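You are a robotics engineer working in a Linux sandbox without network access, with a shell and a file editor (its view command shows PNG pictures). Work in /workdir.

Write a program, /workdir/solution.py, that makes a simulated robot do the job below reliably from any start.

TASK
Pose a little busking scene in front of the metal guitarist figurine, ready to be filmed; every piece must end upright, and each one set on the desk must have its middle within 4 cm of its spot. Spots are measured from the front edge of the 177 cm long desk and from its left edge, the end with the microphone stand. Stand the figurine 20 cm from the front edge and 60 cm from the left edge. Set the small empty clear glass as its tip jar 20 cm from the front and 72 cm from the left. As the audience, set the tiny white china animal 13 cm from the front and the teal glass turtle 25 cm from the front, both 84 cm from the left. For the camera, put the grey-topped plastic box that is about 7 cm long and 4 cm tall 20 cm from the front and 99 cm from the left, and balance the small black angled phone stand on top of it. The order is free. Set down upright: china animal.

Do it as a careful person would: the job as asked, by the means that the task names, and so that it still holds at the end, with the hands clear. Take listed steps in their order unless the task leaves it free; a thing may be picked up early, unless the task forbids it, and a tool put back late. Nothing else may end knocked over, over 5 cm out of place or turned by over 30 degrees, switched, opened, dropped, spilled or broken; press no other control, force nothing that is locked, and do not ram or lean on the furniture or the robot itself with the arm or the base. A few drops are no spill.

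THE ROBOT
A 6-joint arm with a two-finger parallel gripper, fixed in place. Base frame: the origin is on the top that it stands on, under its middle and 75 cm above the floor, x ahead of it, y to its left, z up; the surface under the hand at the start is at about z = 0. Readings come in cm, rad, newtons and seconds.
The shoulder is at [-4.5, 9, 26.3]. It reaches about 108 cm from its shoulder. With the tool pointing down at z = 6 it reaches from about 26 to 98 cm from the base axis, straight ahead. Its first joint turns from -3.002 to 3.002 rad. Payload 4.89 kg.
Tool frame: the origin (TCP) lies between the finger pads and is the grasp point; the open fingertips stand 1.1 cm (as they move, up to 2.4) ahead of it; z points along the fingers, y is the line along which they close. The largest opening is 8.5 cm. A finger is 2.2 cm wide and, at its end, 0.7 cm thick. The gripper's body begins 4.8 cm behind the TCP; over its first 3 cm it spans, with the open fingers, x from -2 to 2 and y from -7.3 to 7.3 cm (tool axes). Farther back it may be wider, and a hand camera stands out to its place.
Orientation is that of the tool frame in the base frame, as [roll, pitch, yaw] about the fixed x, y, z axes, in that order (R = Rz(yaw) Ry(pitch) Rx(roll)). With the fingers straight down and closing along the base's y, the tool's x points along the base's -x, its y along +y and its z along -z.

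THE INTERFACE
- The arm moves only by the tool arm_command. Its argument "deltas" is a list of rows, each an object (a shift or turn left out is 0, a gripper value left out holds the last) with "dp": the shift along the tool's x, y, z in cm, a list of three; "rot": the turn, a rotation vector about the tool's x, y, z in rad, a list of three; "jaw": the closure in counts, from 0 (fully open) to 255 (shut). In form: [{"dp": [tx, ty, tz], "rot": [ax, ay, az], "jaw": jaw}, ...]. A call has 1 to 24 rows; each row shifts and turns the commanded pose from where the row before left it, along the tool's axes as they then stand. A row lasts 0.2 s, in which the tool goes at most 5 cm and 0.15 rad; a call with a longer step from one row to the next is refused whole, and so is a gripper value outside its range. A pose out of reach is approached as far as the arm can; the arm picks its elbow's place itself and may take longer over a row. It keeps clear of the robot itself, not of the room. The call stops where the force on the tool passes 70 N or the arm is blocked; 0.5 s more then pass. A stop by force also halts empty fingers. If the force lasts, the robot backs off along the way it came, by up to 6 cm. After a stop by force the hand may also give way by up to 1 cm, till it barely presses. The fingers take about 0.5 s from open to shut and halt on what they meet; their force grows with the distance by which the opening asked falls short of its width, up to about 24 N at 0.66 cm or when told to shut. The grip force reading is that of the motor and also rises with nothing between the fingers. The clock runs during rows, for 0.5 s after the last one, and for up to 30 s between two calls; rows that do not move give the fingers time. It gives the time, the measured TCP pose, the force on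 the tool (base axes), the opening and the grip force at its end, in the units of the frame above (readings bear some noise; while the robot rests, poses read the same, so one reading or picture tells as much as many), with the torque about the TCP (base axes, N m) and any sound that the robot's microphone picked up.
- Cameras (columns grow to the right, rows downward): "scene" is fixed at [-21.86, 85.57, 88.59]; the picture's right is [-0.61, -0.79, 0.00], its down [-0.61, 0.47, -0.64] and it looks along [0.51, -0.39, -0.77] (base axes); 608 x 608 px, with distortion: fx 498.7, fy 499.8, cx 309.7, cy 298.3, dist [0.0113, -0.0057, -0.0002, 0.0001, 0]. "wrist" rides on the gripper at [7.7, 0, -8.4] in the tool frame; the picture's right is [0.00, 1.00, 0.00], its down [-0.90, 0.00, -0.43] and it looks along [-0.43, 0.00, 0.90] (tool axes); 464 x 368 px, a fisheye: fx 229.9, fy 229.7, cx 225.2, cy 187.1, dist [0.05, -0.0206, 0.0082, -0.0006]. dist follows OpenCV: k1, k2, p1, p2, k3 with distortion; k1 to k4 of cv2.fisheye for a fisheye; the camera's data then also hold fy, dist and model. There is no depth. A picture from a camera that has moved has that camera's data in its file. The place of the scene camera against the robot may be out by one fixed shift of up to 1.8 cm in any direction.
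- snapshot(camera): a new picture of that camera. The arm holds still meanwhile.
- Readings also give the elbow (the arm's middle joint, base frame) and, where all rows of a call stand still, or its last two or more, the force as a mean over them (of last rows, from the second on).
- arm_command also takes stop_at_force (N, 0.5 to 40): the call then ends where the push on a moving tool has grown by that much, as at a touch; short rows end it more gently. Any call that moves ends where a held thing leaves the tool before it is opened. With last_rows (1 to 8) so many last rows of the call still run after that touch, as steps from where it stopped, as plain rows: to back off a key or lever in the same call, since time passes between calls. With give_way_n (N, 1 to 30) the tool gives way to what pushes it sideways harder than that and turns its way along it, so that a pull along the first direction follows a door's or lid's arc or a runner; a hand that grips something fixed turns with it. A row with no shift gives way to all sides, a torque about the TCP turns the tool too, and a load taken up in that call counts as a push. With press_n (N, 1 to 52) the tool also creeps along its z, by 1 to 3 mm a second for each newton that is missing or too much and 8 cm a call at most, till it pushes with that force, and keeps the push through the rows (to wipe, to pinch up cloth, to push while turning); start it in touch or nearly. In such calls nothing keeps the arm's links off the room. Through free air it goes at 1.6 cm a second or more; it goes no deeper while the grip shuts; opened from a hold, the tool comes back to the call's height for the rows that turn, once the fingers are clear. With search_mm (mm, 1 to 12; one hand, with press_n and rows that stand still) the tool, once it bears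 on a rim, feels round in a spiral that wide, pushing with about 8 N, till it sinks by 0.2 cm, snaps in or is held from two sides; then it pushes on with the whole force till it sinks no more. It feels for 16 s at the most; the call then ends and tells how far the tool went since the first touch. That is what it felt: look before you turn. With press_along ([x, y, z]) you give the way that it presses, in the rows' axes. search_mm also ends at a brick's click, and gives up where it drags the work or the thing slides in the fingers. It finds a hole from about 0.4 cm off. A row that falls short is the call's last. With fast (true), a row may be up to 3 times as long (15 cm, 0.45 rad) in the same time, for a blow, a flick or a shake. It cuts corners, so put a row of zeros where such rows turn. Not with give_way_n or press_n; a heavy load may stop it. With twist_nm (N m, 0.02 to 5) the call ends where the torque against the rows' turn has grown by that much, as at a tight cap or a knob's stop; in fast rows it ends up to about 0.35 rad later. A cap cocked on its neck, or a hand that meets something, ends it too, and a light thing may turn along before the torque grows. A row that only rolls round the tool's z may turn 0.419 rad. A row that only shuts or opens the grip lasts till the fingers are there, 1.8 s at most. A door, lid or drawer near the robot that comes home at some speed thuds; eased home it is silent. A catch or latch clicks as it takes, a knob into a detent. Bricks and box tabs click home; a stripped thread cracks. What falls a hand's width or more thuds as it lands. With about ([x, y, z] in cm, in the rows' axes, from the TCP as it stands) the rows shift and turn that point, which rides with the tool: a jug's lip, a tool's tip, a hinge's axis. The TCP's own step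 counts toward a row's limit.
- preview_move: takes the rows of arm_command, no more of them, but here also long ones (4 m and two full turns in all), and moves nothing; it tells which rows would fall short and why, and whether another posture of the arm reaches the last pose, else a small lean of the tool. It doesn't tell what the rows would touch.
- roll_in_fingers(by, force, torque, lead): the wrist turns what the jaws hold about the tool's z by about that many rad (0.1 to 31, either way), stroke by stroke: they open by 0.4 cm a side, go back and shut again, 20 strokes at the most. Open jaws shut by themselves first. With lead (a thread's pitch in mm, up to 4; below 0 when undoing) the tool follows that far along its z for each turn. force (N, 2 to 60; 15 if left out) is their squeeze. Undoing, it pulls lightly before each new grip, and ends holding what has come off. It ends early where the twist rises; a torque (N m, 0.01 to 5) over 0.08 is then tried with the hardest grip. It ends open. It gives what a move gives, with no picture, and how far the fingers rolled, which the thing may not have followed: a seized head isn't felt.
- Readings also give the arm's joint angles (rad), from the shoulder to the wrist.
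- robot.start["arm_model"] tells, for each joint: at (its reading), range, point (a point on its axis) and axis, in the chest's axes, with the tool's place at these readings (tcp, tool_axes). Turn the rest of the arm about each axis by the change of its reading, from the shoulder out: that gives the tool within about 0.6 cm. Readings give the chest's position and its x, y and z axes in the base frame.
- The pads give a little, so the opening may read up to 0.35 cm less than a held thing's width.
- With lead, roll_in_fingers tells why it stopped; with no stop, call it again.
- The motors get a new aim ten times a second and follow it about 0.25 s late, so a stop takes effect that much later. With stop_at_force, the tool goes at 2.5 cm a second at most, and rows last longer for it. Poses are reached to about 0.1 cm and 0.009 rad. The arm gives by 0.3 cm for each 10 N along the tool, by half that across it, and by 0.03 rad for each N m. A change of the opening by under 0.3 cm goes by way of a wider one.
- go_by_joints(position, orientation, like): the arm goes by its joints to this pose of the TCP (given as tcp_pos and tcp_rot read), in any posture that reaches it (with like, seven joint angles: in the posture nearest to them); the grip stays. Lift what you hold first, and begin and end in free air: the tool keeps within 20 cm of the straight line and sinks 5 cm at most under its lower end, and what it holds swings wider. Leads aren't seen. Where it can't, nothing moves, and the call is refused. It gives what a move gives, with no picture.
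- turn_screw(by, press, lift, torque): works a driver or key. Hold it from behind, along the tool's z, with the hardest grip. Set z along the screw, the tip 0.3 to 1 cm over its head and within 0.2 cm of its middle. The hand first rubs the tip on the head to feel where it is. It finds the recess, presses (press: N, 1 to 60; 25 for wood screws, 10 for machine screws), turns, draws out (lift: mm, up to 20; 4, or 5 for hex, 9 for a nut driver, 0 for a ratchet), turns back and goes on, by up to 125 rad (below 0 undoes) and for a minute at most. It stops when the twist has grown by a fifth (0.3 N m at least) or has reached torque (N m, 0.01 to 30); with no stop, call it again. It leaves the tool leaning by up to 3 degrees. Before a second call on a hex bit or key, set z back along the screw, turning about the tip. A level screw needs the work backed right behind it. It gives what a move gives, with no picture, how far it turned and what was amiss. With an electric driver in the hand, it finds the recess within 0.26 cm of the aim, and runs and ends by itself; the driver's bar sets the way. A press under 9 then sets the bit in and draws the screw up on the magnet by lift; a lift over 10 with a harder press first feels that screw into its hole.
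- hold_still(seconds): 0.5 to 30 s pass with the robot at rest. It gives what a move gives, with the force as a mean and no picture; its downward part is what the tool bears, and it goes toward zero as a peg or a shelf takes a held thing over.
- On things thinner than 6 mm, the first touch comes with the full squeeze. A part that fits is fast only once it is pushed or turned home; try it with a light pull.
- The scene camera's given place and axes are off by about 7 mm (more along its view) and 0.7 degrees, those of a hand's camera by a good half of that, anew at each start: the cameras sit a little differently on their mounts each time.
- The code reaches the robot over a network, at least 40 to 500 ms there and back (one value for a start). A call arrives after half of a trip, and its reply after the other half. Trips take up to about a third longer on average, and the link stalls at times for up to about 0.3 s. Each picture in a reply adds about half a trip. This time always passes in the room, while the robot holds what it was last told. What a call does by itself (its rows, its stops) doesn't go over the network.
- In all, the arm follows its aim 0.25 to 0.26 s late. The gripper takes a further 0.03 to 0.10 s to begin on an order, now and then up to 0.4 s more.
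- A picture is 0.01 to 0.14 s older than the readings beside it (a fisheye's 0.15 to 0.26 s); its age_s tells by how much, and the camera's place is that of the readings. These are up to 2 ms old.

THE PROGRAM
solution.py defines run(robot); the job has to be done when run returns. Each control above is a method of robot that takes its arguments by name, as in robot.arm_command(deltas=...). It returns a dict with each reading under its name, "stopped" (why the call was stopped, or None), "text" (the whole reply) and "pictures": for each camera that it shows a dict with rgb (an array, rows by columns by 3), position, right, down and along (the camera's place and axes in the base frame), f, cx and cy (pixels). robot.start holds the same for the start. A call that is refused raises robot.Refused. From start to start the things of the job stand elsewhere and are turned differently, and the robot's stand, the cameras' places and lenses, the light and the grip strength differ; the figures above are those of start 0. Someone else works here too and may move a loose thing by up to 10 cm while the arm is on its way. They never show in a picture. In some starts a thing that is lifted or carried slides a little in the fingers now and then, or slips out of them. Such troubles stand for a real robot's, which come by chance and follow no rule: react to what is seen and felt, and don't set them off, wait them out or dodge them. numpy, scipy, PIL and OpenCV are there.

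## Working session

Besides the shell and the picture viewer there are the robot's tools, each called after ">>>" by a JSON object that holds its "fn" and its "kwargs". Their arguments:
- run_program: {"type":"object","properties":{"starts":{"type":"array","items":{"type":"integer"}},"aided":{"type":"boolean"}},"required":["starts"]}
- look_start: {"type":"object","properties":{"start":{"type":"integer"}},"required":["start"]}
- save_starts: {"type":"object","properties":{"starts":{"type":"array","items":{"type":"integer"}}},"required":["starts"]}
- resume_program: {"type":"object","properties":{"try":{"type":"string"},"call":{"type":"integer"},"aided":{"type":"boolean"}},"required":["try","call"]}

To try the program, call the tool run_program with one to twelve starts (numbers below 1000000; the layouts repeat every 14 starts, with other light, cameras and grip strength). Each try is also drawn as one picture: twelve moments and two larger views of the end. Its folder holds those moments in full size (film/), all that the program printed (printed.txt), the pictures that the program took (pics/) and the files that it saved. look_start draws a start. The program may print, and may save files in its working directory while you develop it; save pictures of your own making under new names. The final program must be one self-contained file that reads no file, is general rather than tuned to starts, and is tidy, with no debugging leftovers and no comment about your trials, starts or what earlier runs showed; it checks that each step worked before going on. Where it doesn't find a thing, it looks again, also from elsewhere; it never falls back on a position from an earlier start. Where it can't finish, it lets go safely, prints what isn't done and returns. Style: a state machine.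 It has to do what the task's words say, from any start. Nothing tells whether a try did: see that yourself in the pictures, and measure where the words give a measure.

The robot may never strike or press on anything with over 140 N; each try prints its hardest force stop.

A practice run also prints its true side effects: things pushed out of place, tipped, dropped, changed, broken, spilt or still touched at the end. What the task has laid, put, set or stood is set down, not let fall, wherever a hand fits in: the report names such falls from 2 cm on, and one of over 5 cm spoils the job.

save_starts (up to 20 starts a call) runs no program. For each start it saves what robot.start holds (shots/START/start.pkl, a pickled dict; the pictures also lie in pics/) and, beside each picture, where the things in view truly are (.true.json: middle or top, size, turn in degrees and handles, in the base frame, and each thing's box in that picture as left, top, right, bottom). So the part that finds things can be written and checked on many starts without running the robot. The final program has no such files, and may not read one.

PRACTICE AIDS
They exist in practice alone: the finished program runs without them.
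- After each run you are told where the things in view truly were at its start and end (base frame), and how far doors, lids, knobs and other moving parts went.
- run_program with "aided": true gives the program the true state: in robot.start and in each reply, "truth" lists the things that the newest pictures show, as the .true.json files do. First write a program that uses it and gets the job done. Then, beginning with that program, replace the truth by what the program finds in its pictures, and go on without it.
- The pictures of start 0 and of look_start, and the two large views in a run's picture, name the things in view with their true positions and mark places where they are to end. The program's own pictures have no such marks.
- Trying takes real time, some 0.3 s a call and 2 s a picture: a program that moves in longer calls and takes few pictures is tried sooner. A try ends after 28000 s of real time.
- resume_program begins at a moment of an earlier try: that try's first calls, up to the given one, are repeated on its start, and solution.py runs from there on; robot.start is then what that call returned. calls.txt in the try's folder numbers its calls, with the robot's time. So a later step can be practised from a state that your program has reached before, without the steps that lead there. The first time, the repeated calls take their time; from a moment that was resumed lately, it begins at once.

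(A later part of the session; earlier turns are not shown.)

```bash
cd /workdir && cat src/00_head.py src/10_geometry.py src/20_arm.py src/30_camera.py
```

```text
from copy import copy
from dataclasses import dataclass
from enum import Enum, auto
from functools import cached_property, lru_cache
from itertools import combinations, product

import cv2
import numpy as np
from scipy import ndimage
from scipy.optimize import least_squares
from scipy.spatial import ConvexHull, cKDTree
from scipy.spatial.transform import Rotation, Slerp

DESK_LENGTH = 177.0
CAMERA_PLACE = np.array([7.7, 0.0, -8.4])       # in the tool frame
BEST_SIGHT = np.array([-0.15, 0.0, 0.989])      # the part of the picture above the fingers, in the tool frame
OPEN_AIR = np.array([85.0, 25.0, 40.0])         # well above the scene that is to be built
STANDOFF = 8.0                                  # the hand's last straight run toward a thing
LIFT = 1.45                                     # things are raised at least this far to be carried
SURE = 0.42                                     # the share of a thing's outline that must show in the pictures

# ---------------------------------------------------------------- geometry

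X, Y, Z = np.eye(3)


def unit(v):
    v = np.asarray(v, float)
    return v / np.linalg.norm(v, axis=-1, keepdims=True)


def dot(a, b):
    return np.sum(a * b, axis=-1)


def ramp(x, zero, one):
    return np.clip((x - zero) / (one - zero), 0, 1)


def shift(v):
    """Poses are 4x4 matrices; this one only shifts."""
    v = np.asarray(v, float)
    pose = np.tile(np.eye(4), v.shape[:-1] + (1, 1))
    pose[..., :3, 3] = v
    return pose


def turn(axis, degrees):
    vec = np.radians(np.asarray(degrees, float))[..., None] * np.asarray(axis, float)
    pose = np.tile(np.eye(4), vec.shape[:-1] + (1, 1))
    pose[..., :3, :3] = Rotation.from_rotvec(vec.reshape(-1, 3)).as_matrix().reshape(vec.shape[:-1] + (3, 3))
    return pose


def place(pose):
    return pose[..., :3, 3]


def apply(pose, points):
    """Points (n, 3) moved by one pose or by each of many."""
    return np.asarray(points, float) @ np.swapaxes(pose[..., :3, :3], -1, -2) + place(pose)[..., None, :]


def heading_of(v):
    return np.degrees(np.arctan2(v[..., 1], v[..., 0]))


def toward(heading):
    return turn(Z, heading)[..., :3, 0]


def tool_pose(position, heading, lean=0.0):
    """Fingers down, their tips leant toward the heading; the camera is on the side away from the heading."""
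    return shift(position) @ turn(Z, heading) @ turn(Y, 180.0 - np.asarray(lean, float))


def spread(a, b, step):
    """Evenly spaced points from a to b, at most a step apart."""
    a, b = np.asarray(a, float), np.asarray(b, float)
    return np.linspace(a, b, int(np.ceil(np.linalg.norm(b - a) / step)) + 1)


def lattice(*axes):
    return np.stack(np.meshgrid(*axes, indexing="ij"), -1).reshape(-1, len(axes)).astype(float)


def thinned(points, cell):
    """One mean point for each occupied cell."""
    if len(points) == 0:
        return points
    _, index, count = np.unique(np.floor(points / cell), axis=0, return_inverse=True, return_counts=True)
    return np.stack([np.bincount(index.ravel(), column) for column in points.T], 1) / count[:, None]


# ---------------------------------------------------------------- the arm

FULL_OPENING = 8.5
LINK_RADIUS = 6.0


class Trouble(Exception):
    """A step did not work out; the state machine decides what follows."""


def tip_ahead(opening):
    """How far the fingertips stand ahead of the TCP: the fingers swing on 5.7 cm links."""
    return np.sqrt(5.7 ** 2 - (opening / 2 - 0.55) ** 2) - 3.24


@lru_cache(maxsize=None)
def hand_balls(opening):
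    """The hand as balls (x, y, z, radius) in the tool frame."""
    half, tip, shut = opening / 2, tip_ahead(opening), 1 - opening / FULL_OPENING
    bend = (6.3 - shut, -8.6 + 2 * shut)
    side = [(x, half + y, tip, 0.0) for x in (-1.1, 1.1) for y in (0.0, 0.7)]
    for start, end, across, radius in (
            ((half + 0.5, tip - 0.5), (half + 0.5, tip - 3.7), (-0.6, 0.0, 0.6), 0.5),
            ((half + 0.9, tip - 4.4), (half + 2.1, tip - 4.9), (-0.5, 0.5), 0.95),
            ((half + 2.1, tip - 4.9), bend, (-0.5, 0.5), 0.95),
            (bend, (3.2, -10.0), (0.0,), 1.2),
            ((half + 0.5, tip - 4.6), (1.3, -8.3), (-1.3, 1.3), 0.7)):
        side += [(x, y, z, radius) for y, z in spread(start, end, 1.6 * radius) for x in across]
    side += [(0, 1.2, -6.3, 1.5), (0, 2.2, -8.8, 1.9), (-4.3, 1.0, -9.7, 1.3), (-4.3, 1.0, -11.7, 1.3)]
    side += [(2.8 * np.cos(a), 2.8 * np.sin(a), -11.2, 1.0) for a in np.radians([18, 54, 90, 126, 162])]
    middle = [(0, 0, z, 3.95) for z in (-13, -15.5, -18, -20.5)] + [(8.0, 0, -10.2, 2.0), (5.2, 0, -11.7, 1.0)]
    return np.vstack([side, np.array(side) * [1, -1, 1, 1], middle])


class Arm:
    """Moves the tool. Poses are given in the work frame, which becomes the desk's once that is known."""

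    def __init__(self, robot):
        self.robot = robot
        self.reading = robot.start
        self.frame = np.eye(4)
        self.aim = self.pose
        model = robot.start["arm_model"]
        point, axis = np.array(model["point"]), np.array(model["axis"])
        self.pivot = np.array(robot.start["chest position"]) + point[0]
        self.upper = np.linalg.norm(np.cross(point[3] - point[1], axis[1]))
        self.fore = np.linalg.norm(np.cross(point[4] - point[3], axis[1]))
        self.side = (point[5] - point[0]) @ axis[1]
        self.wrist = (point[5] - point[6]) @ axis[5]
        self.hand = (np.array(model["tcp"]) - point[5]) @ axis[6]
        self.limits = np.delete(np.array(model["range"]), 2, axis=0)

    def adopt_frame(self, frame):
        """Work from now on in a frame that is given in the present one."""
        self.frame = self.frame @ frame
        self.aim = np.linalg.inv(frame) @ self.aim

    @property
    def pose(self):
        pose = shift(self.reading["tcp_pos"])
        pose[:3, :3] = Rotation.from_euler("xyz", self.reading["tcp_rot"]).as_matrix()
        return np.linalg.inv(self.frame) @ pose

    @property
    def base(self):
        return apply(np.linalg.inv(self.frame), [self.pivot * [1, 1, 0]])[0]

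    @property
    def opening(self):
        return self.reading["opening"]

    def posture(self, poses):
        """Joint angles, whether they are allowed, and points along the wrist and forearm, with the elbow up."""
        poses = self.frame @ poses
        x, z = poses[..., :3, 0], poses[..., :3, 2]
        centre = place(poses) - self.hand * z - self.pivot
        radius = np.hypot(centre[..., 0], centre[..., 1])
        swing = np.arctan2(centre[..., 1], centre[..., 0]) - np.arcsin(np.minimum(self.side / radius, 1))
        out = toward(np.degrees(swing))
        left = np.cross(Z, out)
        link = unit(np.cross(z, left))
        knuckle = centre - self.wrist * link
        ahead, up = dot(knuckle, out), knuckle[..., 2]
        cosine = (ahead ** 2 + up ** 2 - self.upper ** 2 - self.fore ** 2) / (2 * self.upper * self.fore)
        bend = np.arccos(np.clip(cosine, -1, 1))
        lift = np.arctan2(ahead, up) - np.arctan2(self.fore * np.sin(bend), self.upper + self.fore * np.cos(bend))
        angles = np.stack([swing, lift, bend, lift + bend + np.arctan2(link[..., 2], dot(link, out)),
                           np.arccos(np.clip(dot(z, left), -1, 1)),
                           np.arctan2(dot(np.cross(x, link), z), -dot(link, x))], -1)
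        allowed = np.all((angles > self.limits[:, 0] + 0.08) & (angles < self.limits[:, 1] - 0.08), -1)
        allowed &= (lift > -0.27) & (bend > 0.3) & (bend < 2.75) & (np.sin(angles[..., 4]) > 0.3) & (radius > 24)
        elbow = self.upper * (np.sin(lift)[..., None] * out + np.cos(lift)[..., None] * Z)
        inner = knuckle - self.side * left
        joints = np.stack([centre, knuckle, (knuckle + inner) / 2, inner, 0.8 * inner + 0.2 * elbow,
                           0.6 * inner + 0.4 * elbow], -2) + self.pivot
        return angles, allowed, apply(np.linalg.inv(self.frame), joints.reshape(-1, 3)).reshape(joints.shape)

    def can_follow(self, poses):
        angles, allowed, _ = self.posture(poses)
        return bool(np.all(allowed[1:]) and np.all(np.abs(np.diff(angles, axis=0)) < 1.0))

    def line(self, start, end, step=1.0):
        """Poses along a straight line. The tool turns about the vertical whichever way its last joint allows."""
        x, y, z, w = Rotation.from_matrix(end[:3, :3] @ start[:3, :3].T).as_quat(canonical=True)
        short = np.degrees(2 * np.arctan2(z, w))
        rest = Rotation.from_matrix((turn(Z, -short) @ end)[:3, :3] @ start[:3, :3].T).as_rotvec(degrees=True)
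        way = place(end) - place(start)
        for spin in (short, short - np.copysign(360, short)):
            length = max(np.linalg.norm(way), (abs(spin) + np.linalg.norm(rest)) / 2.0, 1e-6)
            part = np.linspace(0, 1, int(np.ceil(length / step)) + 1)
            poses = turn(Z, spin * part) @ turn(rest, part) @ start
            poses[:, :3, 3] = place(start) + part[:, None] * way
            if self.can_follow(poses):
                return poses
        return None

    def send(self, rows, **options):
        """Runs rows of steps and returns whether they were cut short."""
        for first in range(0, len(rows), 24):
            try:
                self.reading = self.robot.arm_command(deltas=rows[first:first + 24], **options)
            except self.robot.Refused as refusal:
                self.aim = self.pose
                raise Trouble(f"a move was refused: {refusal}")
            if self.reading["stopped"] or any(key.startswith("out of reach") for key in self.reading):
                self.aim = self.pose
                return True
        return False

    def rows_through(self, poses):
        steps = np.linalg.inv(np.concatenate([self.aim[None], poses[:-1]])) @ poses
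        return [{"dp": place(step).tolist(), "rot": Rotation.from_matrix(step[:3, :3]).as_rotvec().tolist()}
                for step in steps]

    def approves(self, legs):
        """Whether the robot itself finds that it can follow these legs without meeting its own body."""
        poses, corners = np.concatenate(legs), np.cumsum([len(leg) for leg in legs]) - 1
        between = np.linspace(0, len(poses) - 1, max(25 - len(corners), 2)).astype(int)[1:]
        try:
            answer = self.robot.preview_move(deltas=self.rows_through(poses[np.union1d(corners, between)])[:24])
        except self.robot.Refused:
            return False
        return "would fall short" not in answer

    def follow(self, poses, speed, **options):
        """Follows closely spaced poses at up to `speed` cm a row, starting and ending gently."""
        steps = np.linalg.inv(poses[:-1]) @ poses[1:]
        turned = Rotation.from_matrix(steps[:, :3, :3]).magnitude()
        run = np.r_[0, np.cumsum(np.maximum(np.linalg.norm(place(steps), axis=1), turned * 32) + 1e-9)]
        paces = np.minimum(speed, 0.5 * 1.7 ** np.arange(400.0).clip(0, 10))
        count = next(n for n in range(1, 400) if np.minimum(paces[:n], paces[:n][::-1]).sum() >= run[-1] or n == 399)
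        marks = np.cumsum(np.minimum(paces[:count], paces[:count][::-1]))
        marks = np.minimum(marks * run[-1] / marks[-1], run[-1])
        stops = shift(np.stack([np.interp(marks, run, column) for column in place(poses).T], 1))
        stops[:, :3, :3] = Slerp(run, Rotation.from_matrix(poses[:, :3, :3]))(marks).as_matrix()
        rows, self.aim = self.rows_through(stops), poses[-1]
        return self.send(rows + [{}, {}], **options)

    def slide(self, way, speed, **options):
        """Shifts the tool without turning it."""
        return self.follow(np.stack([self.aim, shift(way) @ self.aim]), speed, **options)

    def hold_still(self, seconds):
        self.reading = self.robot.hold_still(seconds=seconds)

    def set_opening(self, opening, step=FULL_OPENING):
        """Moves the fingers, by about `step` a row."""
        widths = np.linspace(self.opening, opening, max(int(abs(opening - self.opening) / step), 1) + 1)[1:]
        self.send([{"jaw": float(np.interp(width, [0, 2.53, 5.2, FULL_OPENING], [255, 180, 100, 0]))}
                   for width in widths])


# ---------------------------------------------------------------- the wrist camera


def tones_of(rgb):
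    """Brightness, redness and blueness as logarithms, so that light and shade leave the last two alone."""
    red, green, blue = np.moveaxis(np.log(np.float32(rgb) + 12), -1, 0)
    return np.stack([(red + 2 * green + blue) / 4, red - green, blue - green], -1)


class View:
    """One picture of the wrist camera. Its pose has the picture's right, down and along as its axes."""

    def __init__(self, picture, tool, opening):
        self.rgb = np.ascontiguousarray(picture["rgb"], np.uint8)
        self.tones = tones_of(self.rgb)
        self.focal = np.array([picture["f"], picture["fy"]])
        self.centre = np.array([picture["cx"], picture["cy"]])
        self.bending = np.r_[np.array(picture["dist"])[::-1], 1.0]
        self.reported = shift(picture["position"])
        axes = np.array([picture["right"], picture["down"], picture["along"]]).T
        self.reported[:3, :3] = Rotation.from_matrix(axes).as_matrix()
        self.pose = self.reported
        self.usable = self.unblocked(tool, opening)

    def project(self, points):
        local = (points - place(self.pose)) @ self.pose[:3, :3]
        aside = np.hypot(local[..., 0], local[..., 1]) + 1e-9
        angle = np.minimum(np.arctan2(aside, local[..., 2]), 1.5)
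        scale = angle * np.polyval(self.bending, angle * angle) / aside
        return local[..., :2] * scale[..., None] * self.focal + self.centre

    def rays(self, pixels):
        flat = (pixels - self.centre) / self.focal
        angle = radius = np.hypot(flat[..., :1], flat[..., 1:]) + 1e-9
        for _ in range(8):
            angle = radius / np.polyval(self.bending, angle * angle)
        return np.concatenate([flat / radius * np.sin(angle), np.cos(angle)], -1) @ self.pose[:3, :3].T

    def unblocked(self, tool, opening):
        """1 where the picture shows the room, 0 where it shows the hand or the rim of the lens."""
        mask = np.zeros(self.rgb.shape[:2], np.uint8)
        cv2.circle(mask, self.centre.astype(int).tolist(), int(1.1 * self.focal[0]), 1, -1)
        balls = hand_balls(round(min(max(opening, 0.0), FULL_OPENING), 1))
        balls = balls[balls[:, 2] > -10]
        centres = apply(tool, balls[:, :3])
        sizes = (balls[:, 3] + 0.3) / np.linalg.norm(centres - place(self.pose), axis=1) * self.focal[0] + 4
        for pixel, size in zip(self.project(centres), sizes):
            cv2.circle(mask, pixel.astype(int).tolist(), int(size), 0, -1)
        lower = mask[len(mask) // 2:]
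        lower[:] = np.minimum.accumulate(lower, axis=0)
        lower[-len(lower) // 3:] = 0
        return mask

    def sample(self, image, points):
        """The image where the points, given in rows and columns, appear; and whether they appear."""
        pixels = self.project(points).astype(np.float32)
        return (cv2.remap(image, pixels, None, cv2.INTER_LINEAR, borderMode=cv2.BORDER_REPLICATE),
                cv2.remap(self.usable, pixels, None, cv2.INTER_NEAREST) > 0)

    def without(self, things):
        """This view with the things painted out, so that stereo maps only what is round them."""
        view, mask = copy(self), np.zeros_like(self.usable)
        for thing in things:
            for part in thing.parts:
                cv2.fillConvexPoly(mask, cv2.convexHull(np.int32(self.project(apply(thing.pose, part)))), 1)
        mask = cv2.dilate(mask, cv2.getStructuringElement(cv2.MORPH_ELLIPSE, (9, 9))) & self.usable
        view.rgb, view.usable = cv2.inpaint(self.rgb, mask, 3, cv2.INPAINT_TELEA), self.usable - mask
        return view


def mount_error(views):
    """How the camera sits on its mount: the one correction that makes rays to the same features meet."""
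    finder, matcher, features, matches = cv2.SIFT_create(1200, contrastThreshold=0.02), cv2.BFMatcher(), [], []
    for view in views:
        keys, marks = finder.detectAndCompute(cv2.cvtColor(view.rgb, cv2.COLOR_RGB2GRAY), view.usable)
        if len(keys) > 10:
            rays = view.rays(np.array([key.pt for key in keys]) - 0.25) @ view.pose[:3, :3]
            features.append((view.reported, rays, marks))
    for (i, (pose_a, rays_a, marks_a)), (j, (pose_b, rays_b, marks_b)) in combinations(enumerate(features), 2):
        if 4 < np.linalg.norm(place(pose_a) - place(pose_b)) < 50:
            matches += [(i, j, *rays_a[best.queryIdx], *rays_b[best.trainIdx])
                        for best, second in matcher.knnMatch(marks_a, marks_b, k=2)
                        if best.distance < 0.75 * second.distance]
    poses, matches = np.array([feature[0] for feature in features]), np.array(matches).reshape(-1, 8)

    def correction(x):
        return shift(x[:3]) @ turn(x[3:], 1.0)

    def misses(x):
        a, b = (poses @ correction(x))[matches[:, :2].T.astype(int)]
        ray_a, ray_b = dot(a[:, :3, :3], matches[:, None, 2:5]), dot(b[:, :3, :3], matches[:, None, 5:])
        across_a, across_b = np.cross(ray_a, place(a) - place(b)), np.cross(ray_b, place(a) - place(b))
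        return views[0].focal[0] * dot(across_a, ray_b) / np.sqrt(dot(across_a, across_a) + dot(across_b, across_b))

    matches = matches[np.abs(misses(np.zeros(6))) < 8]
    return correction(least_squares(lambda x: np.r_[misses(x), x], np.zeros(6), loss="cauchy", f_scale=0.4).x)
```

```bash
cd /workdir && cat src/90_job.py
```

```text
# ---------------------------------------------------------------- the state machine

MAX_TRIES = 10
FREE_SPEED, CARRY_SPEED = 4.5, 2.0      # cm a row


class State(Enum):
    FIND_FRONT = auto()
    FIND_LEFT = auto()
    SURVEY = auto()
    CHOOSE = auto()
    SEARCH = auto()
    STUDY = auto()
    REACH = auto()
    APPROACH = auto()
    GRASP = auto()
    LIFT = auto()
    CARRY = auto()
    SET_DOWN = auto()
    RELEASE = auto()
    REVIEW = auto()
    RECOVER = auto()
    FINISH = auto()
    DONE = auto()


class Job:
    """Each state is the method of its name: it does one step, checks it and returns the next state."""

    def __init__(self, robot):
        self.arm = Arm(robot)
        self.scene = Scene(self.arm)
        self.thing = self.plan = self.grip = self.asked = None
        self.start, self.to_park, self.reviewed = self.arm.aim, False, False
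        self.resume, self.troubles, self.wariness = State.FIND_FRONT, 0, 0.0

    def run(self):
        state = State.FIND_FRONT
        while state is not State.DONE:
            try:
                state = getattr(self, state.name.lower())()
            except Trouble as trouble:
                print(f"{state.name.lower()}: {trouble}")
                self.troubles += 1
                state = State.DONE if state is State.FINISH else State.RECOVER

    # -- shared moves

    def empty_route(self, pose, opening=FULL_OPENING):
        return self.scene.obstacles().route(self.arm.aim, pose, hand_balls(opening), 2.0 + self.wariness)

    def travel(self, legs, speed):
        for poses in legs:
            if self.arm.follow(poses, speed):
                self.wariness = min(self.wariness + 1.0, 3.0)
                self.arm.slide(-2 * unit(place(poses[-1] - poses[0]) + 1e-6 * Z), 0.5, stop_at_force=8)
                raise Trouble("the move was stopped on its way")

    def look(self, stations):
        """A picture from each eye toward its target, as far as the arm gets there."""
        if self.arm.opening < FULL_OPENING - 0.3:
            self.rise()
            self.arm.set_opening(FULL_OPENING)
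        views = []
        for eye, target in np.array(stations, float):
            poses = self.scene.obstacles().viewpoints(eye, target, hand_balls(FULL_OPENING))
            legs = next(filter(self.arm.approves, filter(None, map(self.empty_route, poses[:4]))), None)
            if legs:
                self.travel(legs, FREE_SPEED)
                views.append(self.scene.picture())
        return views

    def rise(self):
        """Draws the hand back along its fingers till it has room to open."""
        poses = self.arm.aim @ shift(np.outer([0, 3, 6, 9, 12], -Z))
        room = self.scene.obstacles().clearance(poses, hand_balls(FULL_OPENING), 1.5)
        if np.argmax(room) > 0:
            self.arm.slide(place(poses[np.argmax(room)] - poses[0]), 1.5)

    # -- finding the desk and the things

    def find_front(self):
        """Looks all round from where the hand starts; each further time from a little nearer the robot."""
        arm, scene, under_hand = self.arm, self.scene, place(self.start) * [1, 1, 0]
        station = shift(6 * self.troubles * unit(arm.base - under_hand)) @ self.start
        for spin in (0, 90, 180, 270):
            poses = arm.line(arm.aim, station @ turn(Z, spin))
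            if poses is not None:
                self.travel([poses], FREE_SPEED)
                scene.picture()
        scene.calibrate()
        frame = scene.front_frame(under_hand)
        if frame is None:
            raise Trouble("the desk's front edge is not to be seen")
        scene.adopt_frame(frame)
        self.resume = State.FIND_LEFT
        return State.FIND_LEFT

    def find_left(self):
        base, front = self.arm.base[0], 14 - 4 * self.troubles
        self.look([((base - left, front, 45), (base - left - aside, 18, 0))
                   for left, aside in ((30, 0), (44, 0), (58, 0), (72, 8), (86, 16))])
        self.scene.calibrate()
        frame = self.scene.corner_frame()
        if frame is None:
            raise Trouble("the desk's left edge is not to be seen")
        self.scene.adopt_frame(frame)
        self.resume = State.SURVEY
        return State.SURVEY

    def survey(self):
        """Maps the desk and the shelf and looks for all the things."""
        scene, again = self.scene, self.resume is State.CHOOSE
        first = len(scene.views) if again else 0
        self.look([((u, v, 45), (u, v + 2, 0)) for v in (14, 34)[not again:] for u in (58, 72, 86, 100, 114)]
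                  + [((u, v, z), (u - 6, 74, 28)) for u, v, z in ((104, 46, 56), (93, 48, 48), (82, 46, 56),
                                                                  (71, 48, 48), (62, 42, 56), (58, 36, 47))])
        scene.calibrate()
        views = scene.views[first:]
        for thing in scene.things:
            if not thing.shelved and thing.pose is None:
                scene.find(thing, views)
        scene.scan(views, 20, 0.6, lambda points: np.linalg.norm((points - self.arm.base)[:, :2], axis=1) > 12)
        for thing in scene.things:
            thing.studied = False
            if thing.shelved and thing.pose is None:
                scene.find(thing, views)
        self.resume = State.CHOOSE
        return State.CHOOSE

    def choose(self):
        """Lost things come first, then those on the desk from left to right, then those on the shelf."""
        scene = self.scene
        left = [thing for thing in sorted(scene.things, key=lambda thing: (thing.shelved, thing.spot[0]))
                if not scene.is_placed(thing) and thing.tries < MAX_TRIES]
        lost = [thing for thing in left if thing.pose is None]
        if not scene.is_placed(scene.named("box")):
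            left = [thing for thing in left if thing.name != "phone stand"]
        if not lost and not left:
            return State.FINISH if self.reviewed else State.REVIEW
        self.reviewed, self.thing = False, (lost + left)[0]
        if lost:
            return State.SEARCH
        thing = self.thing
        self.to_park = thing.support > 10 and not thing.upright
        return State.REACH if thing.studied or thing.upright and thing.support < 10 else State.STUDY

    def search(self):
        """Looks for a thing round the place where it last was; failing that, everywhere."""
        thing = self.thing
        if thing.last_pose is not None:
            last = place(thing.last_pose)
            if last[2] > 10:
                self.scene.find(thing, self.look_closely(last + 1.5 * Z), last, 12)
            if thing.pose is None:
                below = np.array([last[0], min(last[1], 50), 0])
                eyes = below + 10 * toward([0, 90, 180, 270]) + (thing.height + 26) * Z
                self.scene.find(thing, self.look([(eye, below) for eye in eyes]), below, 16)
        if thing.pose is not None:
            return State.CHOOSE
        thing.tries += 2
        return State.SURVEY

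    def look_closely(self, target):
        """Pictures of a place on the shelf from before it, or of one on the desk from all round."""
        offsets = 9 * toward(np.arange(0, 360, 60)) + (15 + self.thing.radius) * Z
        if target[2] > 10:
            offsets = (14, -9, 25), (7, -9, 25), (0, -9, 25), (-6, -9, 25), (-2, -15, 18), (5, -15, 18), (12, -15, 18)
        return self.look([(target + offset, target) for offset in offsets])

    def study(self):
        """Looks at a thing from near by and maps its surroundings finely."""
        scene, thing, target = self.scene, self.thing, self.thing.centre
        views = self.look_closely(target)
        scene.calibrate()
        scene.find(thing, views, target, 4)
        if thing.pose is not None:
            scene.scan(views, 13, 0.3, lambda points: np.linalg.norm(points - target, axis=1) < 20)
            scene.drop_specks(thing)
            thing.studied = True
        return State.CHOOSE

    # -- moving one thing

    def way_up(self, pose, plan):
        floor = apply(pose @ np.linalg.inv(plan.grasp), self.thing.corners)[:, 2].min()
        return self.scene.obstacles(self.thing, floor).way_up(pose, plan.load)

    def carry_route(self, start, plan):
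        end = self.way_up(plan.put, plan)[-1]
        return self.scene.obstacles(self.thing).route(start, end, plan.load, 1.2 + self.wariness)

    def lower_onto(self, pose):
        """Goes gently down to a pose and a little beyond; tells whether something was felt."""
        way = self.way_up(pose, self.plan)[::-1]
        way = way[(place(way - pose)[:, 2] > 0.8) & (place(way - self.arm.aim)[:, 2] < 0)]
        path = np.concatenate([self.arm.aim[None], way, shift([0.6 * Z, -0.9 * Z]) @ pose])
        return self.arm.follow(path, 0.2, stop_at_force=2.5)

    def reach(self):
        """Plans the whole move, brings the hand before the thing and looks whether all is still as planned."""
        arm, scene, thing = self.arm, self.scene, self.thing
        thing.tries += 1
        self.rise()
        goals = scene.parking(thing) if self.to_park else scene.goals(thing)
        for plan in plans_for(thing, *goals, scene.obstacles(thing, thing.support), scene.obstacles(thing)):
            onward = self.carry_route(self.way_up(plan.pick, plan)[-1], plan)
            legs = onward and self.empty_route(plan.pick @ shift(-STANDOFF * Z), plan.opening)
            if legs and arm.approves([*legs, plan.pick[None], *onward, plan.put[None]]):
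                break
        else:
            return self.make_room()
        self.plan = plan
        arm.set_opening(plan.opening)
        self.travel(legs, FREE_SPEED)
        return State.APPROACH if self.still_as_planned() else State.CHOOSE

    def still_as_planned(self):
        if self.scene.unchanged(self.scene.picture(), self.thing):
            self.plan.pick = self.thing.pose @ self.plan.grasp
            return True
        print(f"something near the {self.thing.name} is no longer where it was")
        return False

    def approach(self):
        """Brings the fingertips to just before the thing and takes a last look."""
        arm, thing, grasp = self.arm, self.thing, self.plan.grasp
        short = tip_ahead(self.plan.opening) + 0.8 - apply(np.linalg.inv(grasp), thing.corners)[:, 2].min()
        self.feel_toward(self.plan.pick @ shift(-min(short, STANDOFF - 1) * Z), 0.5)
        if self.still_as_planned():
            return State.GRASP
        arm.slide((short - STANDOFF) * arm.aim[:3, 2], 1.5)
        return State.CHOOSE

    def feel_toward(self, pose, speed):
        """Moves in gently, first sideways onto the line of the fingers; it counts as there if it all but gets there."""
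        arm = self.arm
        way, ahead = place(pose - arm.pose), pose[:3, 2]
        path = shift([0 * Z, way - 0.8 * (way @ ahead) * ahead, way]) @ arm.aim
        if arm.follow(path, speed, stop_at_force=4) and np.linalg.norm(place(pose - arm.pose)) > 0.35:
            self.thing.failed += (self.plan.grasp,)
            self.back_out()
            raise Trouble(f"the fingers met something on their way to the {self.thing.name}")

    def make_room(self):
        """With no way to move a thing, parks the one that is in its way or else looks at it anew."""
        thing = self.thing
        print(f"there is no room to move the {thing.name}")

        def apart(other):
            return min(np.linalg.norm(other.centre[:2] - where) for where in (thing.centre[:2], thing.spot))

        near = [other for other in self.scene.known(thing)
                if apart(other) < 11 and not self.scene.is_placed(other) and other.tries < MAX_TRIES]
        if near and not self.to_park:
            self.thing, self.to_park = min(near, key=apart), True
            return State.REACH
        return State.STUDY

    def grasp(self):
        """Closes in small steps till the fingers halt on the thing."""
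        arm, thing, plan = self.arm, self.thing, self.plan
        self.feel_toward(plan.pick, 0.3)
        for self.asked in np.maximum(plan.width - thing.squeeze - np.array([0, 0.35, 0.7]), 0.4):
            arm.set_opening(self.asked, 0.35)
            if arm.opening > self.asked + 0.5 * thing.squeeze:
                break
        self.grip = arm.opening
        if self.grip < self.asked + 0.5 * thing.squeeze or abs(self.grip - plan.width) > 0.8:
            thing.failed += (plan.grasp,)
            self.back_out()
            raise Trouble(f"the fingers did not close on the {thing.name} as they should")
        return State.LIFT

    def back_out(self):
        """Opens and leaves along the fingers; where the thing now is has to be seen anew."""
        held, self.grip = self.grip is not None, None
        if held:
            self.arm.set_opening(self.plan.opening, 0.6)
        self.scene.lose(self.thing, self.arm.aim @ np.linalg.inv(self.plan.grasp) if held else None)
        self.arm.slide(-STANDOFF * self.arm.aim[:3, 2], 1.5)

    @property
    def holding(self):
        return self.grip is not None and self.arm.opening > self.asked + min((self.grip - self.asked) / 2, 0.3)

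    def lift(self):
        arm, plan = self.arm, self.plan
        stopped = arm.follow(self.way_up(arm.aim, plan), 0.4, stop_at_force=15)
        if stopped or not self.holding or arm.opening < self.grip - 0.25:
            if self.holding:
                self.lower_onto(plan.pick)
            self.back_out()
            raise Trouble(f"the {self.thing.name} did not come up with the hand")
        return State.CARRY

    def carry(self):
        legs = self.carry_route(self.arm.aim, self.plan)
        if legs is None:
            raise Trouble(f"there is no way to carry the {self.thing.name}")
        for poses in legs:
            stopped = self.arm.follow(poses, CARRY_SPEED)
            if not self.holding:
                self.arm.hold_still(1.0)
                self.back_out()
                raise Trouble(f"the {self.thing.name} slipped out of the fingers")
            if stopped:
                raise Trouble(f"the {self.thing.name} met something on its way")
        self.thing.pose = self.arm.pose @ np.linalg.inv(self.plan.grasp)
        if not self.spot_is_ready():
            raise Trouble(f"the spot for the {self.thing.name} is no longer ready")
        return State.SET_DOWN

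    def spot_is_ready(self):
        """Looks from over the spot whether something has been moved, and if so whether that matters."""
        scene, thing, plan, view = self.scene, self.thing, self.plan, self.scene.picture()
        if scene.unchanged(view, held=thing) or plan.put is plan.pick:
            return True
        for other in scene.things:
            if other.pose is None and other.last_pose is not None:
                scene.find(other, [view], place(other.last_pose), 12)
        clear = scene.obstacles(thing).distance(self.arm.aim, plan.load, 1.0) > 0.2
        box, over = scene.named("box"), plan.put @ np.linalg.inv(plan.grasp)
        return clear and (place(over)[2] < 3 or box.upright and np.linalg.norm(place(over - box.pose)[:2]) < 1)

    def set_down(self):
        if not self.lower_onto(self.plan.put) and self.holding:
            self.arm.slide((LIFT + 0.9) * Z, 0.5)
            raise Trouble(f"nothing was felt under the {self.thing.name}")
        return State.RELEASE

    def release(self):
        arm, thing = self.arm, self.thing
        thing.pose, thing.studied, thing.alarms = self.plan.put @ np.linalg.inv(self.plan.grasp), False, 0
        arm.set_opening(self.plan.opening, 0.4)
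        self.grip = None
        if arm.slide(-STANDOFF * arm.aim[:3, 2], 1.2):
            raise Trouble(f"the hand was stopped as it left the {thing.name}")
        self.scene.unchanged(self.scene.picture(), thing)
        return State.CHOOSE

    # -- endings

    def review(self):
        views = self.look([((u, v, 38), (u, 20, 3)) for u, v in ((100, 12), (90, 30), (78, 10), (66, 28))])
        for thing in self.scene.known():
            if thing.support < 10:
                self.scene.find(thing, views, place(thing.pose), 5)
        self.reviewed = True
        return State.CHOOSE

    def recover(self):
        """Takes a held thing back to where it came from, or failing that sets it down right below."""
        if self.holding and self.plan.put is not self.plan.pick:
            self.plan.put = self.plan.pick
            return State.CARRY
        if self.grip is not None:
            if self.holding:
                self.arm.slide(-place(self.arm.aim)[2] * Z, 0.3, stop_at_force=2.5)
            self.back_out()
        return self.resume if self.troubles < (25 if self.resume is State.CHOOSE else 4) else State.FINISH

    def finish(self):
        undone = [thing.name for thing in self.scene.things if not self.scene.is_placed(thing)]
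        print(f"not done: {', '.join(undone)}" if undone else "the scene is set")
        if self.resume is State.CHOOSE:
            self.rise()
        return State.DONE


def run(robot):
    Job(robot).run()
```

```bash
cd /workdir && cat src/50_things.py src/55_sight.py
```

```text
# ---------------------------------------------------------------- the things


def egg(centre, radii, lowest=-90):
    """Corners on an ellipsoid, from the given latitude up."""
    angles = np.radians(lattice(np.arange(0, 360, 24), np.linspace(lowest, 90, 8)))
    ring = np.cos(angles[:, 1])
    sphere = np.c_[ring * np.cos(angles[:, 0]), ring * np.sin(angles[:, 0]), np.sin(angles[:, 1])]
    return np.unique(sphere.round(6), axis=0) * radii + centre


def block(low, high):
    return lattice(*zip(low, high))


def rod(start, end, radius):
    return np.vstack([point + radius * np.vstack([np.eye(3), -np.eye(3)]) for point in (start, end)])


def hoop(radius, z):
    return radius * toward(np.arange(0, 360, 15)) + z * Z


def coolness(tones):
    return tones[..., 2] - tones[..., 1]


def looks_metal(beside, _):
    return np.maximum(ramp(coolness(beside), 0.05, 0.14), ramp(beside[..., 0], -0.15, -0.45))


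def looks_clear(beside, _):
    return ramp(coolness(beside), 0.015, 0.075) * ramp(np.abs(beside[..., 0]), 0.5, 0.25)


def looks_grey(beside, overall):
    return ramp(coolness(beside), 0.07, 0.17) * ramp(beside[..., 0], -0.2, 0.2) * ramp(overall[..., 1], -0.3, -0.22)


def looks_black(beside, overall):
    return ramp(beside[..., 0], -0.3, -0.7) * ramp(overall[..., 1], 0.3, 0.1)


def looks_teal(_, overall):
    return ramp(overall[..., 1], -0.15, -0.27) * ramp(np.abs(overall[..., 2] - 0.1), 0.3, 0.15)


def looks_white(_, overall):
    return (ramp(overall[..., 0], -0.5, 0.0) * ramp(coolness(overall), 0.09, 0.155)
            * ramp(overall[..., 1], -0.28, -0.2))


def pad_contacts(points):
    """Where closing pads meet points that are given from between the fingertips, for each of many hands.

    Gives the middle, the width and the fault of the grip: contacts that are askew, or at the edges of the pads."""
    x, y, z = np.moveaxis(points, -1, 0)
    within, sides = np.minimum(1.1 - np.abs(x), -z), np.array([y, -y])
    most, reach, least = (np.where(within > margin, sides, -9).max(-1) for margin in (-0.2, 0, 0.25))
    weights = np.exp(np.where(within > 0, sides - reach[..., None], -9) / 0.06)
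    across, along, inside = (dot(weights, values) / weights.sum(-1) for values in (x, z, within))
    width, doubt = reach.sum(0), (most - least).max(0)
    skew = np.hypot(across[0] - across[1], along[0] - along[1]) / np.maximum(width, 0.1)
    fault = 4 * doubt + 5 * skew ** 2 + 3 * np.maximum(0.5 - inside, 0).sum(0)
    return (reach[0] - reach[1]) / 2, width, np.where((doubt < 0.45) & (skew < 0.9), fault, np.inf)


@dataclass(eq=False)
class Thing:
    """A thing of the job. Its frame has z up when it stands, with the origin in the face that it stands on."""
    name: str
    spot: tuple                 # cm from the desk's left and front edge
    parts: list                 # the corners of its convex parts
    look: object                # how much tones are its own, from how they differ from the desk beside and overall
    blobs: list                 # heights and radii of the patches of its colour, as seen from above
    pinches: list               # points that go between the pads
    closings: tuple             # headings along which the fingers may close
    depths: tuple               # how far the fingertips may pass the pinch
    play: float = 2.2           # by how much the fingers are wider than the thing on their way in
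    squeeze: float = 1.0        # by how much they are asked to close further than its width
    middle: tuple = (0, 0, 0)
    face: list = None           # the parts that have its colour, where not all do
    symmetry: int = 360         # the turn after which it looks the same
    shelved: bool = False       # whether it may also be on the shelf
    topples: bool = True        # whether it can rest on its side
    glimpse: float = 0.33       # the share of its outline that must show in one passing look
    pose: np.ndarray = None     # None while it is not known where the thing is
    last_pose: np.ndarray = None
    tries: int = 0
    alarms: int = 0             # how often a passing look has missed it
    studied: bool = False
    failed: tuple = ()          # the grasps that did not work

    @cached_property
    def corners(self):
        return np.vstack(self.parts)

    @cached_property
    def points(self):
        shares = lattice(range(19), range(19))
        shares = np.c_[shares, 18 - shares.sum(1)][shares.sum(1) <= 18] / 18
        return thinned(np.vstack([(shares @ part[ConvexHull(part).simplices]).reshape(-1, 3)
                                  for part in self.parts]), min(0.4, self.height / 12))

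    @cached_property
    def height(self):
        return self.corners[:, 2].max()

    @cached_property
    def heart(self):
        return self.points.mean(0)

    @cached_property
    def radius(self):
        return np.linalg.norm(self.corners - self.heart, axis=1).max()

    @cached_property
    def rests(self):
        """The turns that lay it on one of the sides on which it can rest."""
        tilt, spin = lattice(range(30, 181, 5), range(0, 360, 5)).T
        turns = turn(Y, tilt) @ turn(Z, spin)
        ups = turns[:, 2, :3]
        heights = ((self.heart - self.corners) @ ups.T).max(0)
        rests = []
        for index in np.argsort(heights):
            near = ups @ ups[index] > np.cos(np.radians(20))
            if heights[index] <= heights[near].min() and not near[rests].any() and ups[index, 2] < 0.8:
                rests.append(index)
        return turns[rests]

    def grasps(self):
        """Tool poses that hold the thing as it now stands or lies, the widths that they hold, and their costs."""
        pinches, closings, depths = self.pinches, self.closings, self.depths
        if not self.upright:
            pinches, closings, depths = [*pinches, self.heart], range(0, 180, 6), (0.55, *depths)
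        closing, lean = lattice(closings, range(-60, 61, 5 if self.shelved else 15)).T
        turns, found = tool_pose(0 * Z, heading_of(self.pose[:3, 1]) + closing, lean), []
        lowest, surface = self.support + 0.08 + 1.1 * np.abs(turns[:, 2, 0]), self.surface
        for (rank, pinch), depth, aside in product(enumerate(apply(self.pose, pinches)), set(depths),
                                                   np.linspace(-0.66, 0.66, 7) if self.height < 3 else (0,)):
            tips = shift(pinch) @ turns @ shift((aside, 0, depth))
            short = np.maximum(lowest - place(tips)[:, 2], 0) / -turns[:, 2, 2]
            tips = tips @ shift(np.outer(-short, Z))
            middle, width, fault = pad_contacts(apply(np.linalg.inv(tips), surface))
            good = np.isfinite(fault) & (depth - short > min(depths) - 0.17) & (width > 0.6) & (width < 7.5)
            poses = tips[good] @ shift(np.outer(middle[good], Y) - np.outer(tip_ahead(width[good]), Z))
            costs = 0.3 * rank + 3 * (max(depths) - depth + short) + 3 * aside ** 2 + fault + width
            found += [(poses @ turn(Z, flip), width[good].round(1), costs[good]) for flip in (0, 180)]
        poses, widths, costs = map(np.concatenate, zip(*found))
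        for failed in self.failed:
            costs += 2 * (dot(poses[:, :3, :3], (self.pose @ failed)[:3, :3]).sum(-1) > 2.95)
        return poses, widths, costs

    def opening_for(self, width):
        return min(round(width + self.play, 1), FULL_OPENING)

    @property
    def upright(self):
        return self.pose is not None and self.pose[2, 2] > 0.95

    @property
    def surface(self):
        return apply(self.pose, self.points)

    @property
    def support(self):
        """The height of what it rests on."""
        lowest = apply(self.pose, self.corners)[:, 2].min()
        return lowest if lowest > 1 else 0.0

    @property
    def centre(self):
        return apply(self.pose, [np.add(self.middle, self.height / 2 * Z)])[0]


def things_of_the_job():
    any_way = range(0, 180, 15)
    box = Thing(
        "box", (99, 20), look=looks_grey, blobs=[(4.1, 2.9)], symmetry=180, topples=False,
        parts=[block((-3.3, -2.4, 0), (3.3, 2.4, 4.1))], face=[block((-3.3, -2.4, 3.9), (3.3, 2.4, 4.1))],
        pinches=[(0, 0, 2.6)], closings=(90,), depths=(1.0, 1.6))
    stand = Thing(
        "phone stand", (99, 20), look=looks_black, blobs=[(1.5, 2.3)],
        parts=[block((-2.2, -2, 0), (2.3, 2, 0.4)), block((2.0, -2, 0), (2.3, 2, 1.45)),
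               np.vstack([block((0.4, -2, 0.4), (0.7, 2, 0.4)), block((-1.8, -2, 6.5), (-1.5, 2, 6.5))]),
               np.vstack([block((-2.2, -1.4, 0.4), (0.4, 1.4, 0.4)), block((-1.1, -1.4, 4.7), (-1, 1.4, 4.7))])],
        pinches=[(-0.6, 0, 3.8)], closings=(90,), depths=(1.2, 1.9))
    figurine = Thing(
        "guitarist figurine", (60, 20), middle=(0.7, -0.3, 0), look=looks_metal, blobs=[(0.3, 2.8), (16.3, 1.4)],
        parts=[block((-3.2, -2.2, 0), (3.1, 2.1, 0.3)), egg((0.2, -0.1, 16.1), 1.05),
               egg((0.2, -0.1, 16.9), (1.4, 1.4, 0.8), 0), rod((0.5, -0.3, 15.3), (1.4, 0, 8.2), 0.45),
               rod((0.9, 0.1, 8.7), (1.1, 0.4, 0.5), 0.4), rod((1.9, 0.1, 8.7), (-1.9, 0.1, 1.0), 0.25),
               rod((0.1, 0.1, 14.1), (-2.2, -0.6, 12.3), 0.25), rod((-2.4, -0.9, 11.8), (-2.3, -1.4, 9.6), 0.25),
               rod((1.2, 0, 14.4), (5, -0.6, 12.3), 0.35), rod((-1.4, -1.1, 7.7), (6.2, -1.3, 14.2), 0.25),
               rod((-3.8, -1.0, 7.6), (0.8, -1.6, 8.4), 0.25), rod((-1.25, -0.8, 4.2), (0.4, -1.3, 9.2), 0.6)],
        pinches=[(0.2, -0.1, 16.8)], closings=any_way, depths=(2.3,), play=2.7)
    glass = Thing(
        "glass", (72, 20), look=looks_clear, blobs=[(1.8, 2.2)], symmetry=15,
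        parts=[np.vstack([hoop(1.8, 0), hoop(2.4, 3.6)])],
        pinches=[(0, 0, 3.2)], closings=any_way, depths=(1.5, 2.2))
    turtle = Thing(
        "turtle", (84, 25), middle=(0.6, 0, 0), look=looks_teal, blobs=[(2.0, 4.0)], shelved=True, topples=False,
        parts=[egg((0, 0, 0.6), (4.9, 3.5, 4.6), 0), egg((5.85, 0, 1.9), (1.4, 0.8, 0.9))]
        + [egg((x, y, 0.6), (0.8, 0.7, 0.6)) for x in (-3.6, 3.6) for y in (-3.25, 3.25)],
        pinches=[(x, 0, 0.9) for x in (0, -0.4, 0.4)], closings=(90,), depths=(0.1, 0.35, 0.8), squeeze=2.3)
    animal = Thing(
        "china animal", (84, 13), look=looks_white, blobs=[(1.2, 1.0)], shelved=True,
        parts=[egg((-0.66, -0.12, 2.08), 0.71), egg((-0.38, 0.05, 0.88), (0.74, 0.74, 0.85)),
               egg((-1.05, -0.44, 0.39), 0.39), egg((0.52, -0.44, 0.49), 0.49), egg((1.03, 0.02, 0.57), 0.3),
               egg((0.3, -0.4, 1.27), 0.28), egg((-0.88, 0.26, 2.58), 0.25), egg((-0.22, -0.53, 1.98), 0.26)],
        pinches=[(-0.66, -0.12, 2.08)], closings=range(0, 180, 6), depths=(0.55, 0.8, 1.05), play=0.9, squeeze=0.45,
        glimpse=0.13)
    return [box, stand, figurine, glass, turtle, animal]


# ---------------------------------------------------------------- finding things in pictures


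def likeness(thing, view, points, cell, desk):
    """How much the view looks like the thing at a grid of points, and whether it shows them."""
    tones, seen = view.sample(view.tones, points)
    tones = tones - desk.astype(np.float32)
    bare = np.float32(seen & (np.linalg.norm(tones[..., 1:], axis=-1) < 0.09))
    window = (int(13 / cell), int(13 / cell))
    ground = cv2.blur(tones * bare[..., None], window) / (cv2.blur(bare, window)[..., None] + 0.01)
    return np.float32(thing.look(tones - ground, tones)), seen


def better_part(values, counted):
    """The mean of the better two thirds of the counted values, since a thing is often hidden from some views."""
    ranked = -np.sort(np.where(counted, -values, np.inf), axis=0)
    share = np.maximum(np.ceil(counted.sum(0) * 2 / 3), min(len(values), 2))
    taken = np.isfinite(ranked) & (np.arange(len(values)).reshape((-1,) + (1,) * (values.ndim - 1)) < share)
    return np.where(taken, ranked, 0).sum(0) / share


def blob_places(thing, views, desk, low, high, level, cell=0.4):
    """Places on a level where the views agree on patches of the thing's colour and size, with their strengths."""
    xs, ys = np.arange(low[0], high[0], cell), np.arange(low[1], high[1], cell)
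    floor, strength = lattice(xs, ys, [level]).reshape(len(xs), len(ys), 3), 0.0
    for height, radius in thing.blobs:
        alike, seen = map(np.array, zip(*[likeness(thing, view, floor + height * Z, cell, desk) for view in views]))
        inner, outer = ([cv2.GaussianBlur(layer, None, size * radius / cell) for layer in alike]
                        for size in (0.45, 1.3))
        strength += better_part(np.array(inner) - outer, seen) / len(thing.blobs)
    peaks = (strength == ndimage.maximum_filter(strength, int(3 / cell))) & (strength > 0.05)
    return list(zip(strength[peaks], floor[peaks]))


class Patch:
    """A view redrawn round one place, on a square that faces the camera."""

    SIZE = 96

    def __init__(self, view, thing, centre, desk, others):
        self.eye, self.cell = place(view.pose), (2.6 * thing.radius + 3) / self.SIZE
        self.distance, along = np.linalg.norm(centre - self.eye), unit(centre - self.eye)
        right = unit(np.cross(view.pose[:3, 1], along))
        self.axes = np.array([right, np.cross(along, right), along]).T
        offsets = (np.dstack(np.meshgrid(range(self.SIZE), range(self.SIZE))) - self.SIZE / 2) * self.cell
        self.alike, seen = likeness(thing, view, centre + offsets @ self.axes.T[:2], self.cell, desk)
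        for other in others:
            if other.height > thing.height or np.linalg.norm(other.centre - self.eye) < self.distance:
                seen &= cv2.dilate(self.drawn(other.parts, other.pose), np.ones((3, 3))) == 0
        self.seen, self.band = np.float32(seen), min(0.3 * thing.radius, 0.6) / self.cell
        self.cover = cv2.GaussianBlur(self.seen, None, self.band) + 1e-3

    def drawn(self, parts, pose):
        mask = np.zeros((self.SIZE, self.SIZE), np.uint8)
        local = (apply(pose, np.vstack(parts)) - self.eye) @ self.axes
        pixels = local[:, :2] * self.distance / self.cell / np.maximum(local[:, 2:], 2.0) + self.SIZE / 2
        for corners in np.split(np.int32(16 * pixels.clip(-900, 900)), np.cumsum([len(part) for part in parts[:-1]])):
            if len(corners):
                cv2.fillConvexPoly(mask, cv2.convexHull(corners), 1, shift=4)
        return mask

    def match(self, parts, pose):
        """How much of the outline is in sight, how much of that shows, and the seen share of the shape."""
        whole = self.drawn(parts, pose)
        mask = whole * self.seen
        weights = mask - self.seen * cv2.GaussianBlur(mask, None, self.band) / self.cover
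        return np.vdot(weights, mask), np.vdot(weights, self.alike), mask.sum() / (whole.sum() + 1.0)


class Sighting:
    """What some views show of a thing at about one place."""

    def __init__(self, thing, views, centre, desk, others):
        self.thing = thing
        near = sorted(views, key=lambda view: np.linalg.norm(place(view.pose) - centre))
        shown = [view for view in near if view.sample(view.usable, centre[None, None])[1].all() or len(views) == 1]
        self.patches = [Patch(view, thing, centre, desk, others) for view in shown[:8]]

    def matches(self, pose):
        return np.reshape([patch.match(self.thing.face or self.thing.parts, pose) for patch in self.patches], (-1, 3)).T

    def merit(self, pose):
        outline, shown, _ = self.matches(pose)
        return np.sum(shown / np.sqrt(np.maximum(outline, 0) + 5))

    def quality(self, pose):
        """The share of the outline that the views show: near 1 for the thing itself in its true pose."""
        outline, shown, share = self.matches(pose)
        return float(better_part(shown / (outline + 1), share > max(0.5 * share.max(), 0.1))) if self.patches else 0.0

    def fitted(self, pose, freedoms, step=0.6):
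        """The best pose near this one, by ever smaller steps; of shifts x, y, z and turns x, y, z only the free."""
        best, moves = self.merit(pose), np.vstack([np.eye(6)[list(freedoms)], -np.eye(6)[list(freedoms)]])
        for _ in range(40):
            before = best
            for move in step * moves:
                centre = apply(pose, [self.thing.heart])[0]
                trial = shift(centre + move[:3]) @ turn(move[3:], 90 / self.thing.radius) @ shift(-centre) @ pose
                merit = self.merit(trial)
                if merit > best:
                    best, pose = merit, trial
            step = step / 2 if best == before else step
            if step < 0.03:
                break
        return pose

    def best_of(self, turns, centre, freedoms, counts):
        """The best fit that starts from some unlike ones of these turns; each round is about the best centre so far."""
        fits = []
        for count in counts:
            poses, starts = shift(centre) @ turns @ shift(-self.thing.heart), []
            for pose in sorted(poses, key=self.merit, reverse=True):
                if len(starts) < count and all(np.vdot(pose[:3, :3], start[:3, :3]) < 2.7 for start in starts):
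                    starts.append(pose)
            fits += [self.fitted(pose, freedoms) for pose in starts]
            centre = apply(max(fits, key=self.merit), [self.thing.heart])[0]
        return max(fits, key=self.merit)


def likely_poses(thing, views, desk, others, low, high, levels, may_lie):
    """The thing's likeliest poses within a part of the room, each with its quality, the best first."""
    feet = [foot for level in levels for _, foot in sorted(blob_places(thing, views, desk, low, high, level),
                                                           key=lambda found: -found[0])[:4]]
    fits, spins = [], turn(Z, np.arange(0, thing.symmetry, 20))
    for foot in feet:
        if all(np.linalg.norm(foot - place(other.pose)) > 2.5 for other in others):
            centre = foot + thing.heart[2] * Z
            sighting = Sighting(thing, views, centre, desk, others)
            freedoms = [0, 1] + [2] * bool(foot[2] > 10) + [5] * (thing.symmetry > 15)
            pose = sighting.best_of(spins, centre, freedoms, (2,))
            if sighting.quality(pose) > 0.6 * SURE:
                pose = sighting.best_of(spins, apply(pose, [thing.heart])[0], freedoms, (6,))
            fits.append((sighting.quality(pose), pose, sighting))
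    fits.sort(key=lambda fit: -fit[0])
    for index, (_, pose, sighting) in enumerate(fits[:2] if may_lie and fits and fits[0][0] < 0.75 else []):
        turns = (turn(Z, np.arange(0, 360, 20))[:, None] @ thing.rests).reshape(-1, 4, 4)
        lying = sighting.best_of(turns, apply(pose, [thing.heart])[0], range(6), (3, 6))
        hovering = np.abs(apply(lying, thing.corners)[:, 2].min() - levels).min()
        if (lying[2, 2] < 0.9 and hovering < 1.5 and sighting.merit(lying) > 1.06 * sighting.merit(pose)
                and sighting.quality(lying) > 1.2 * SURE):
            fits[index] = (sighting.quality(lying), lying, sighting)
    return sorted((fit[:2] for fit in fits), key=lambda fit: -fit[0])
```

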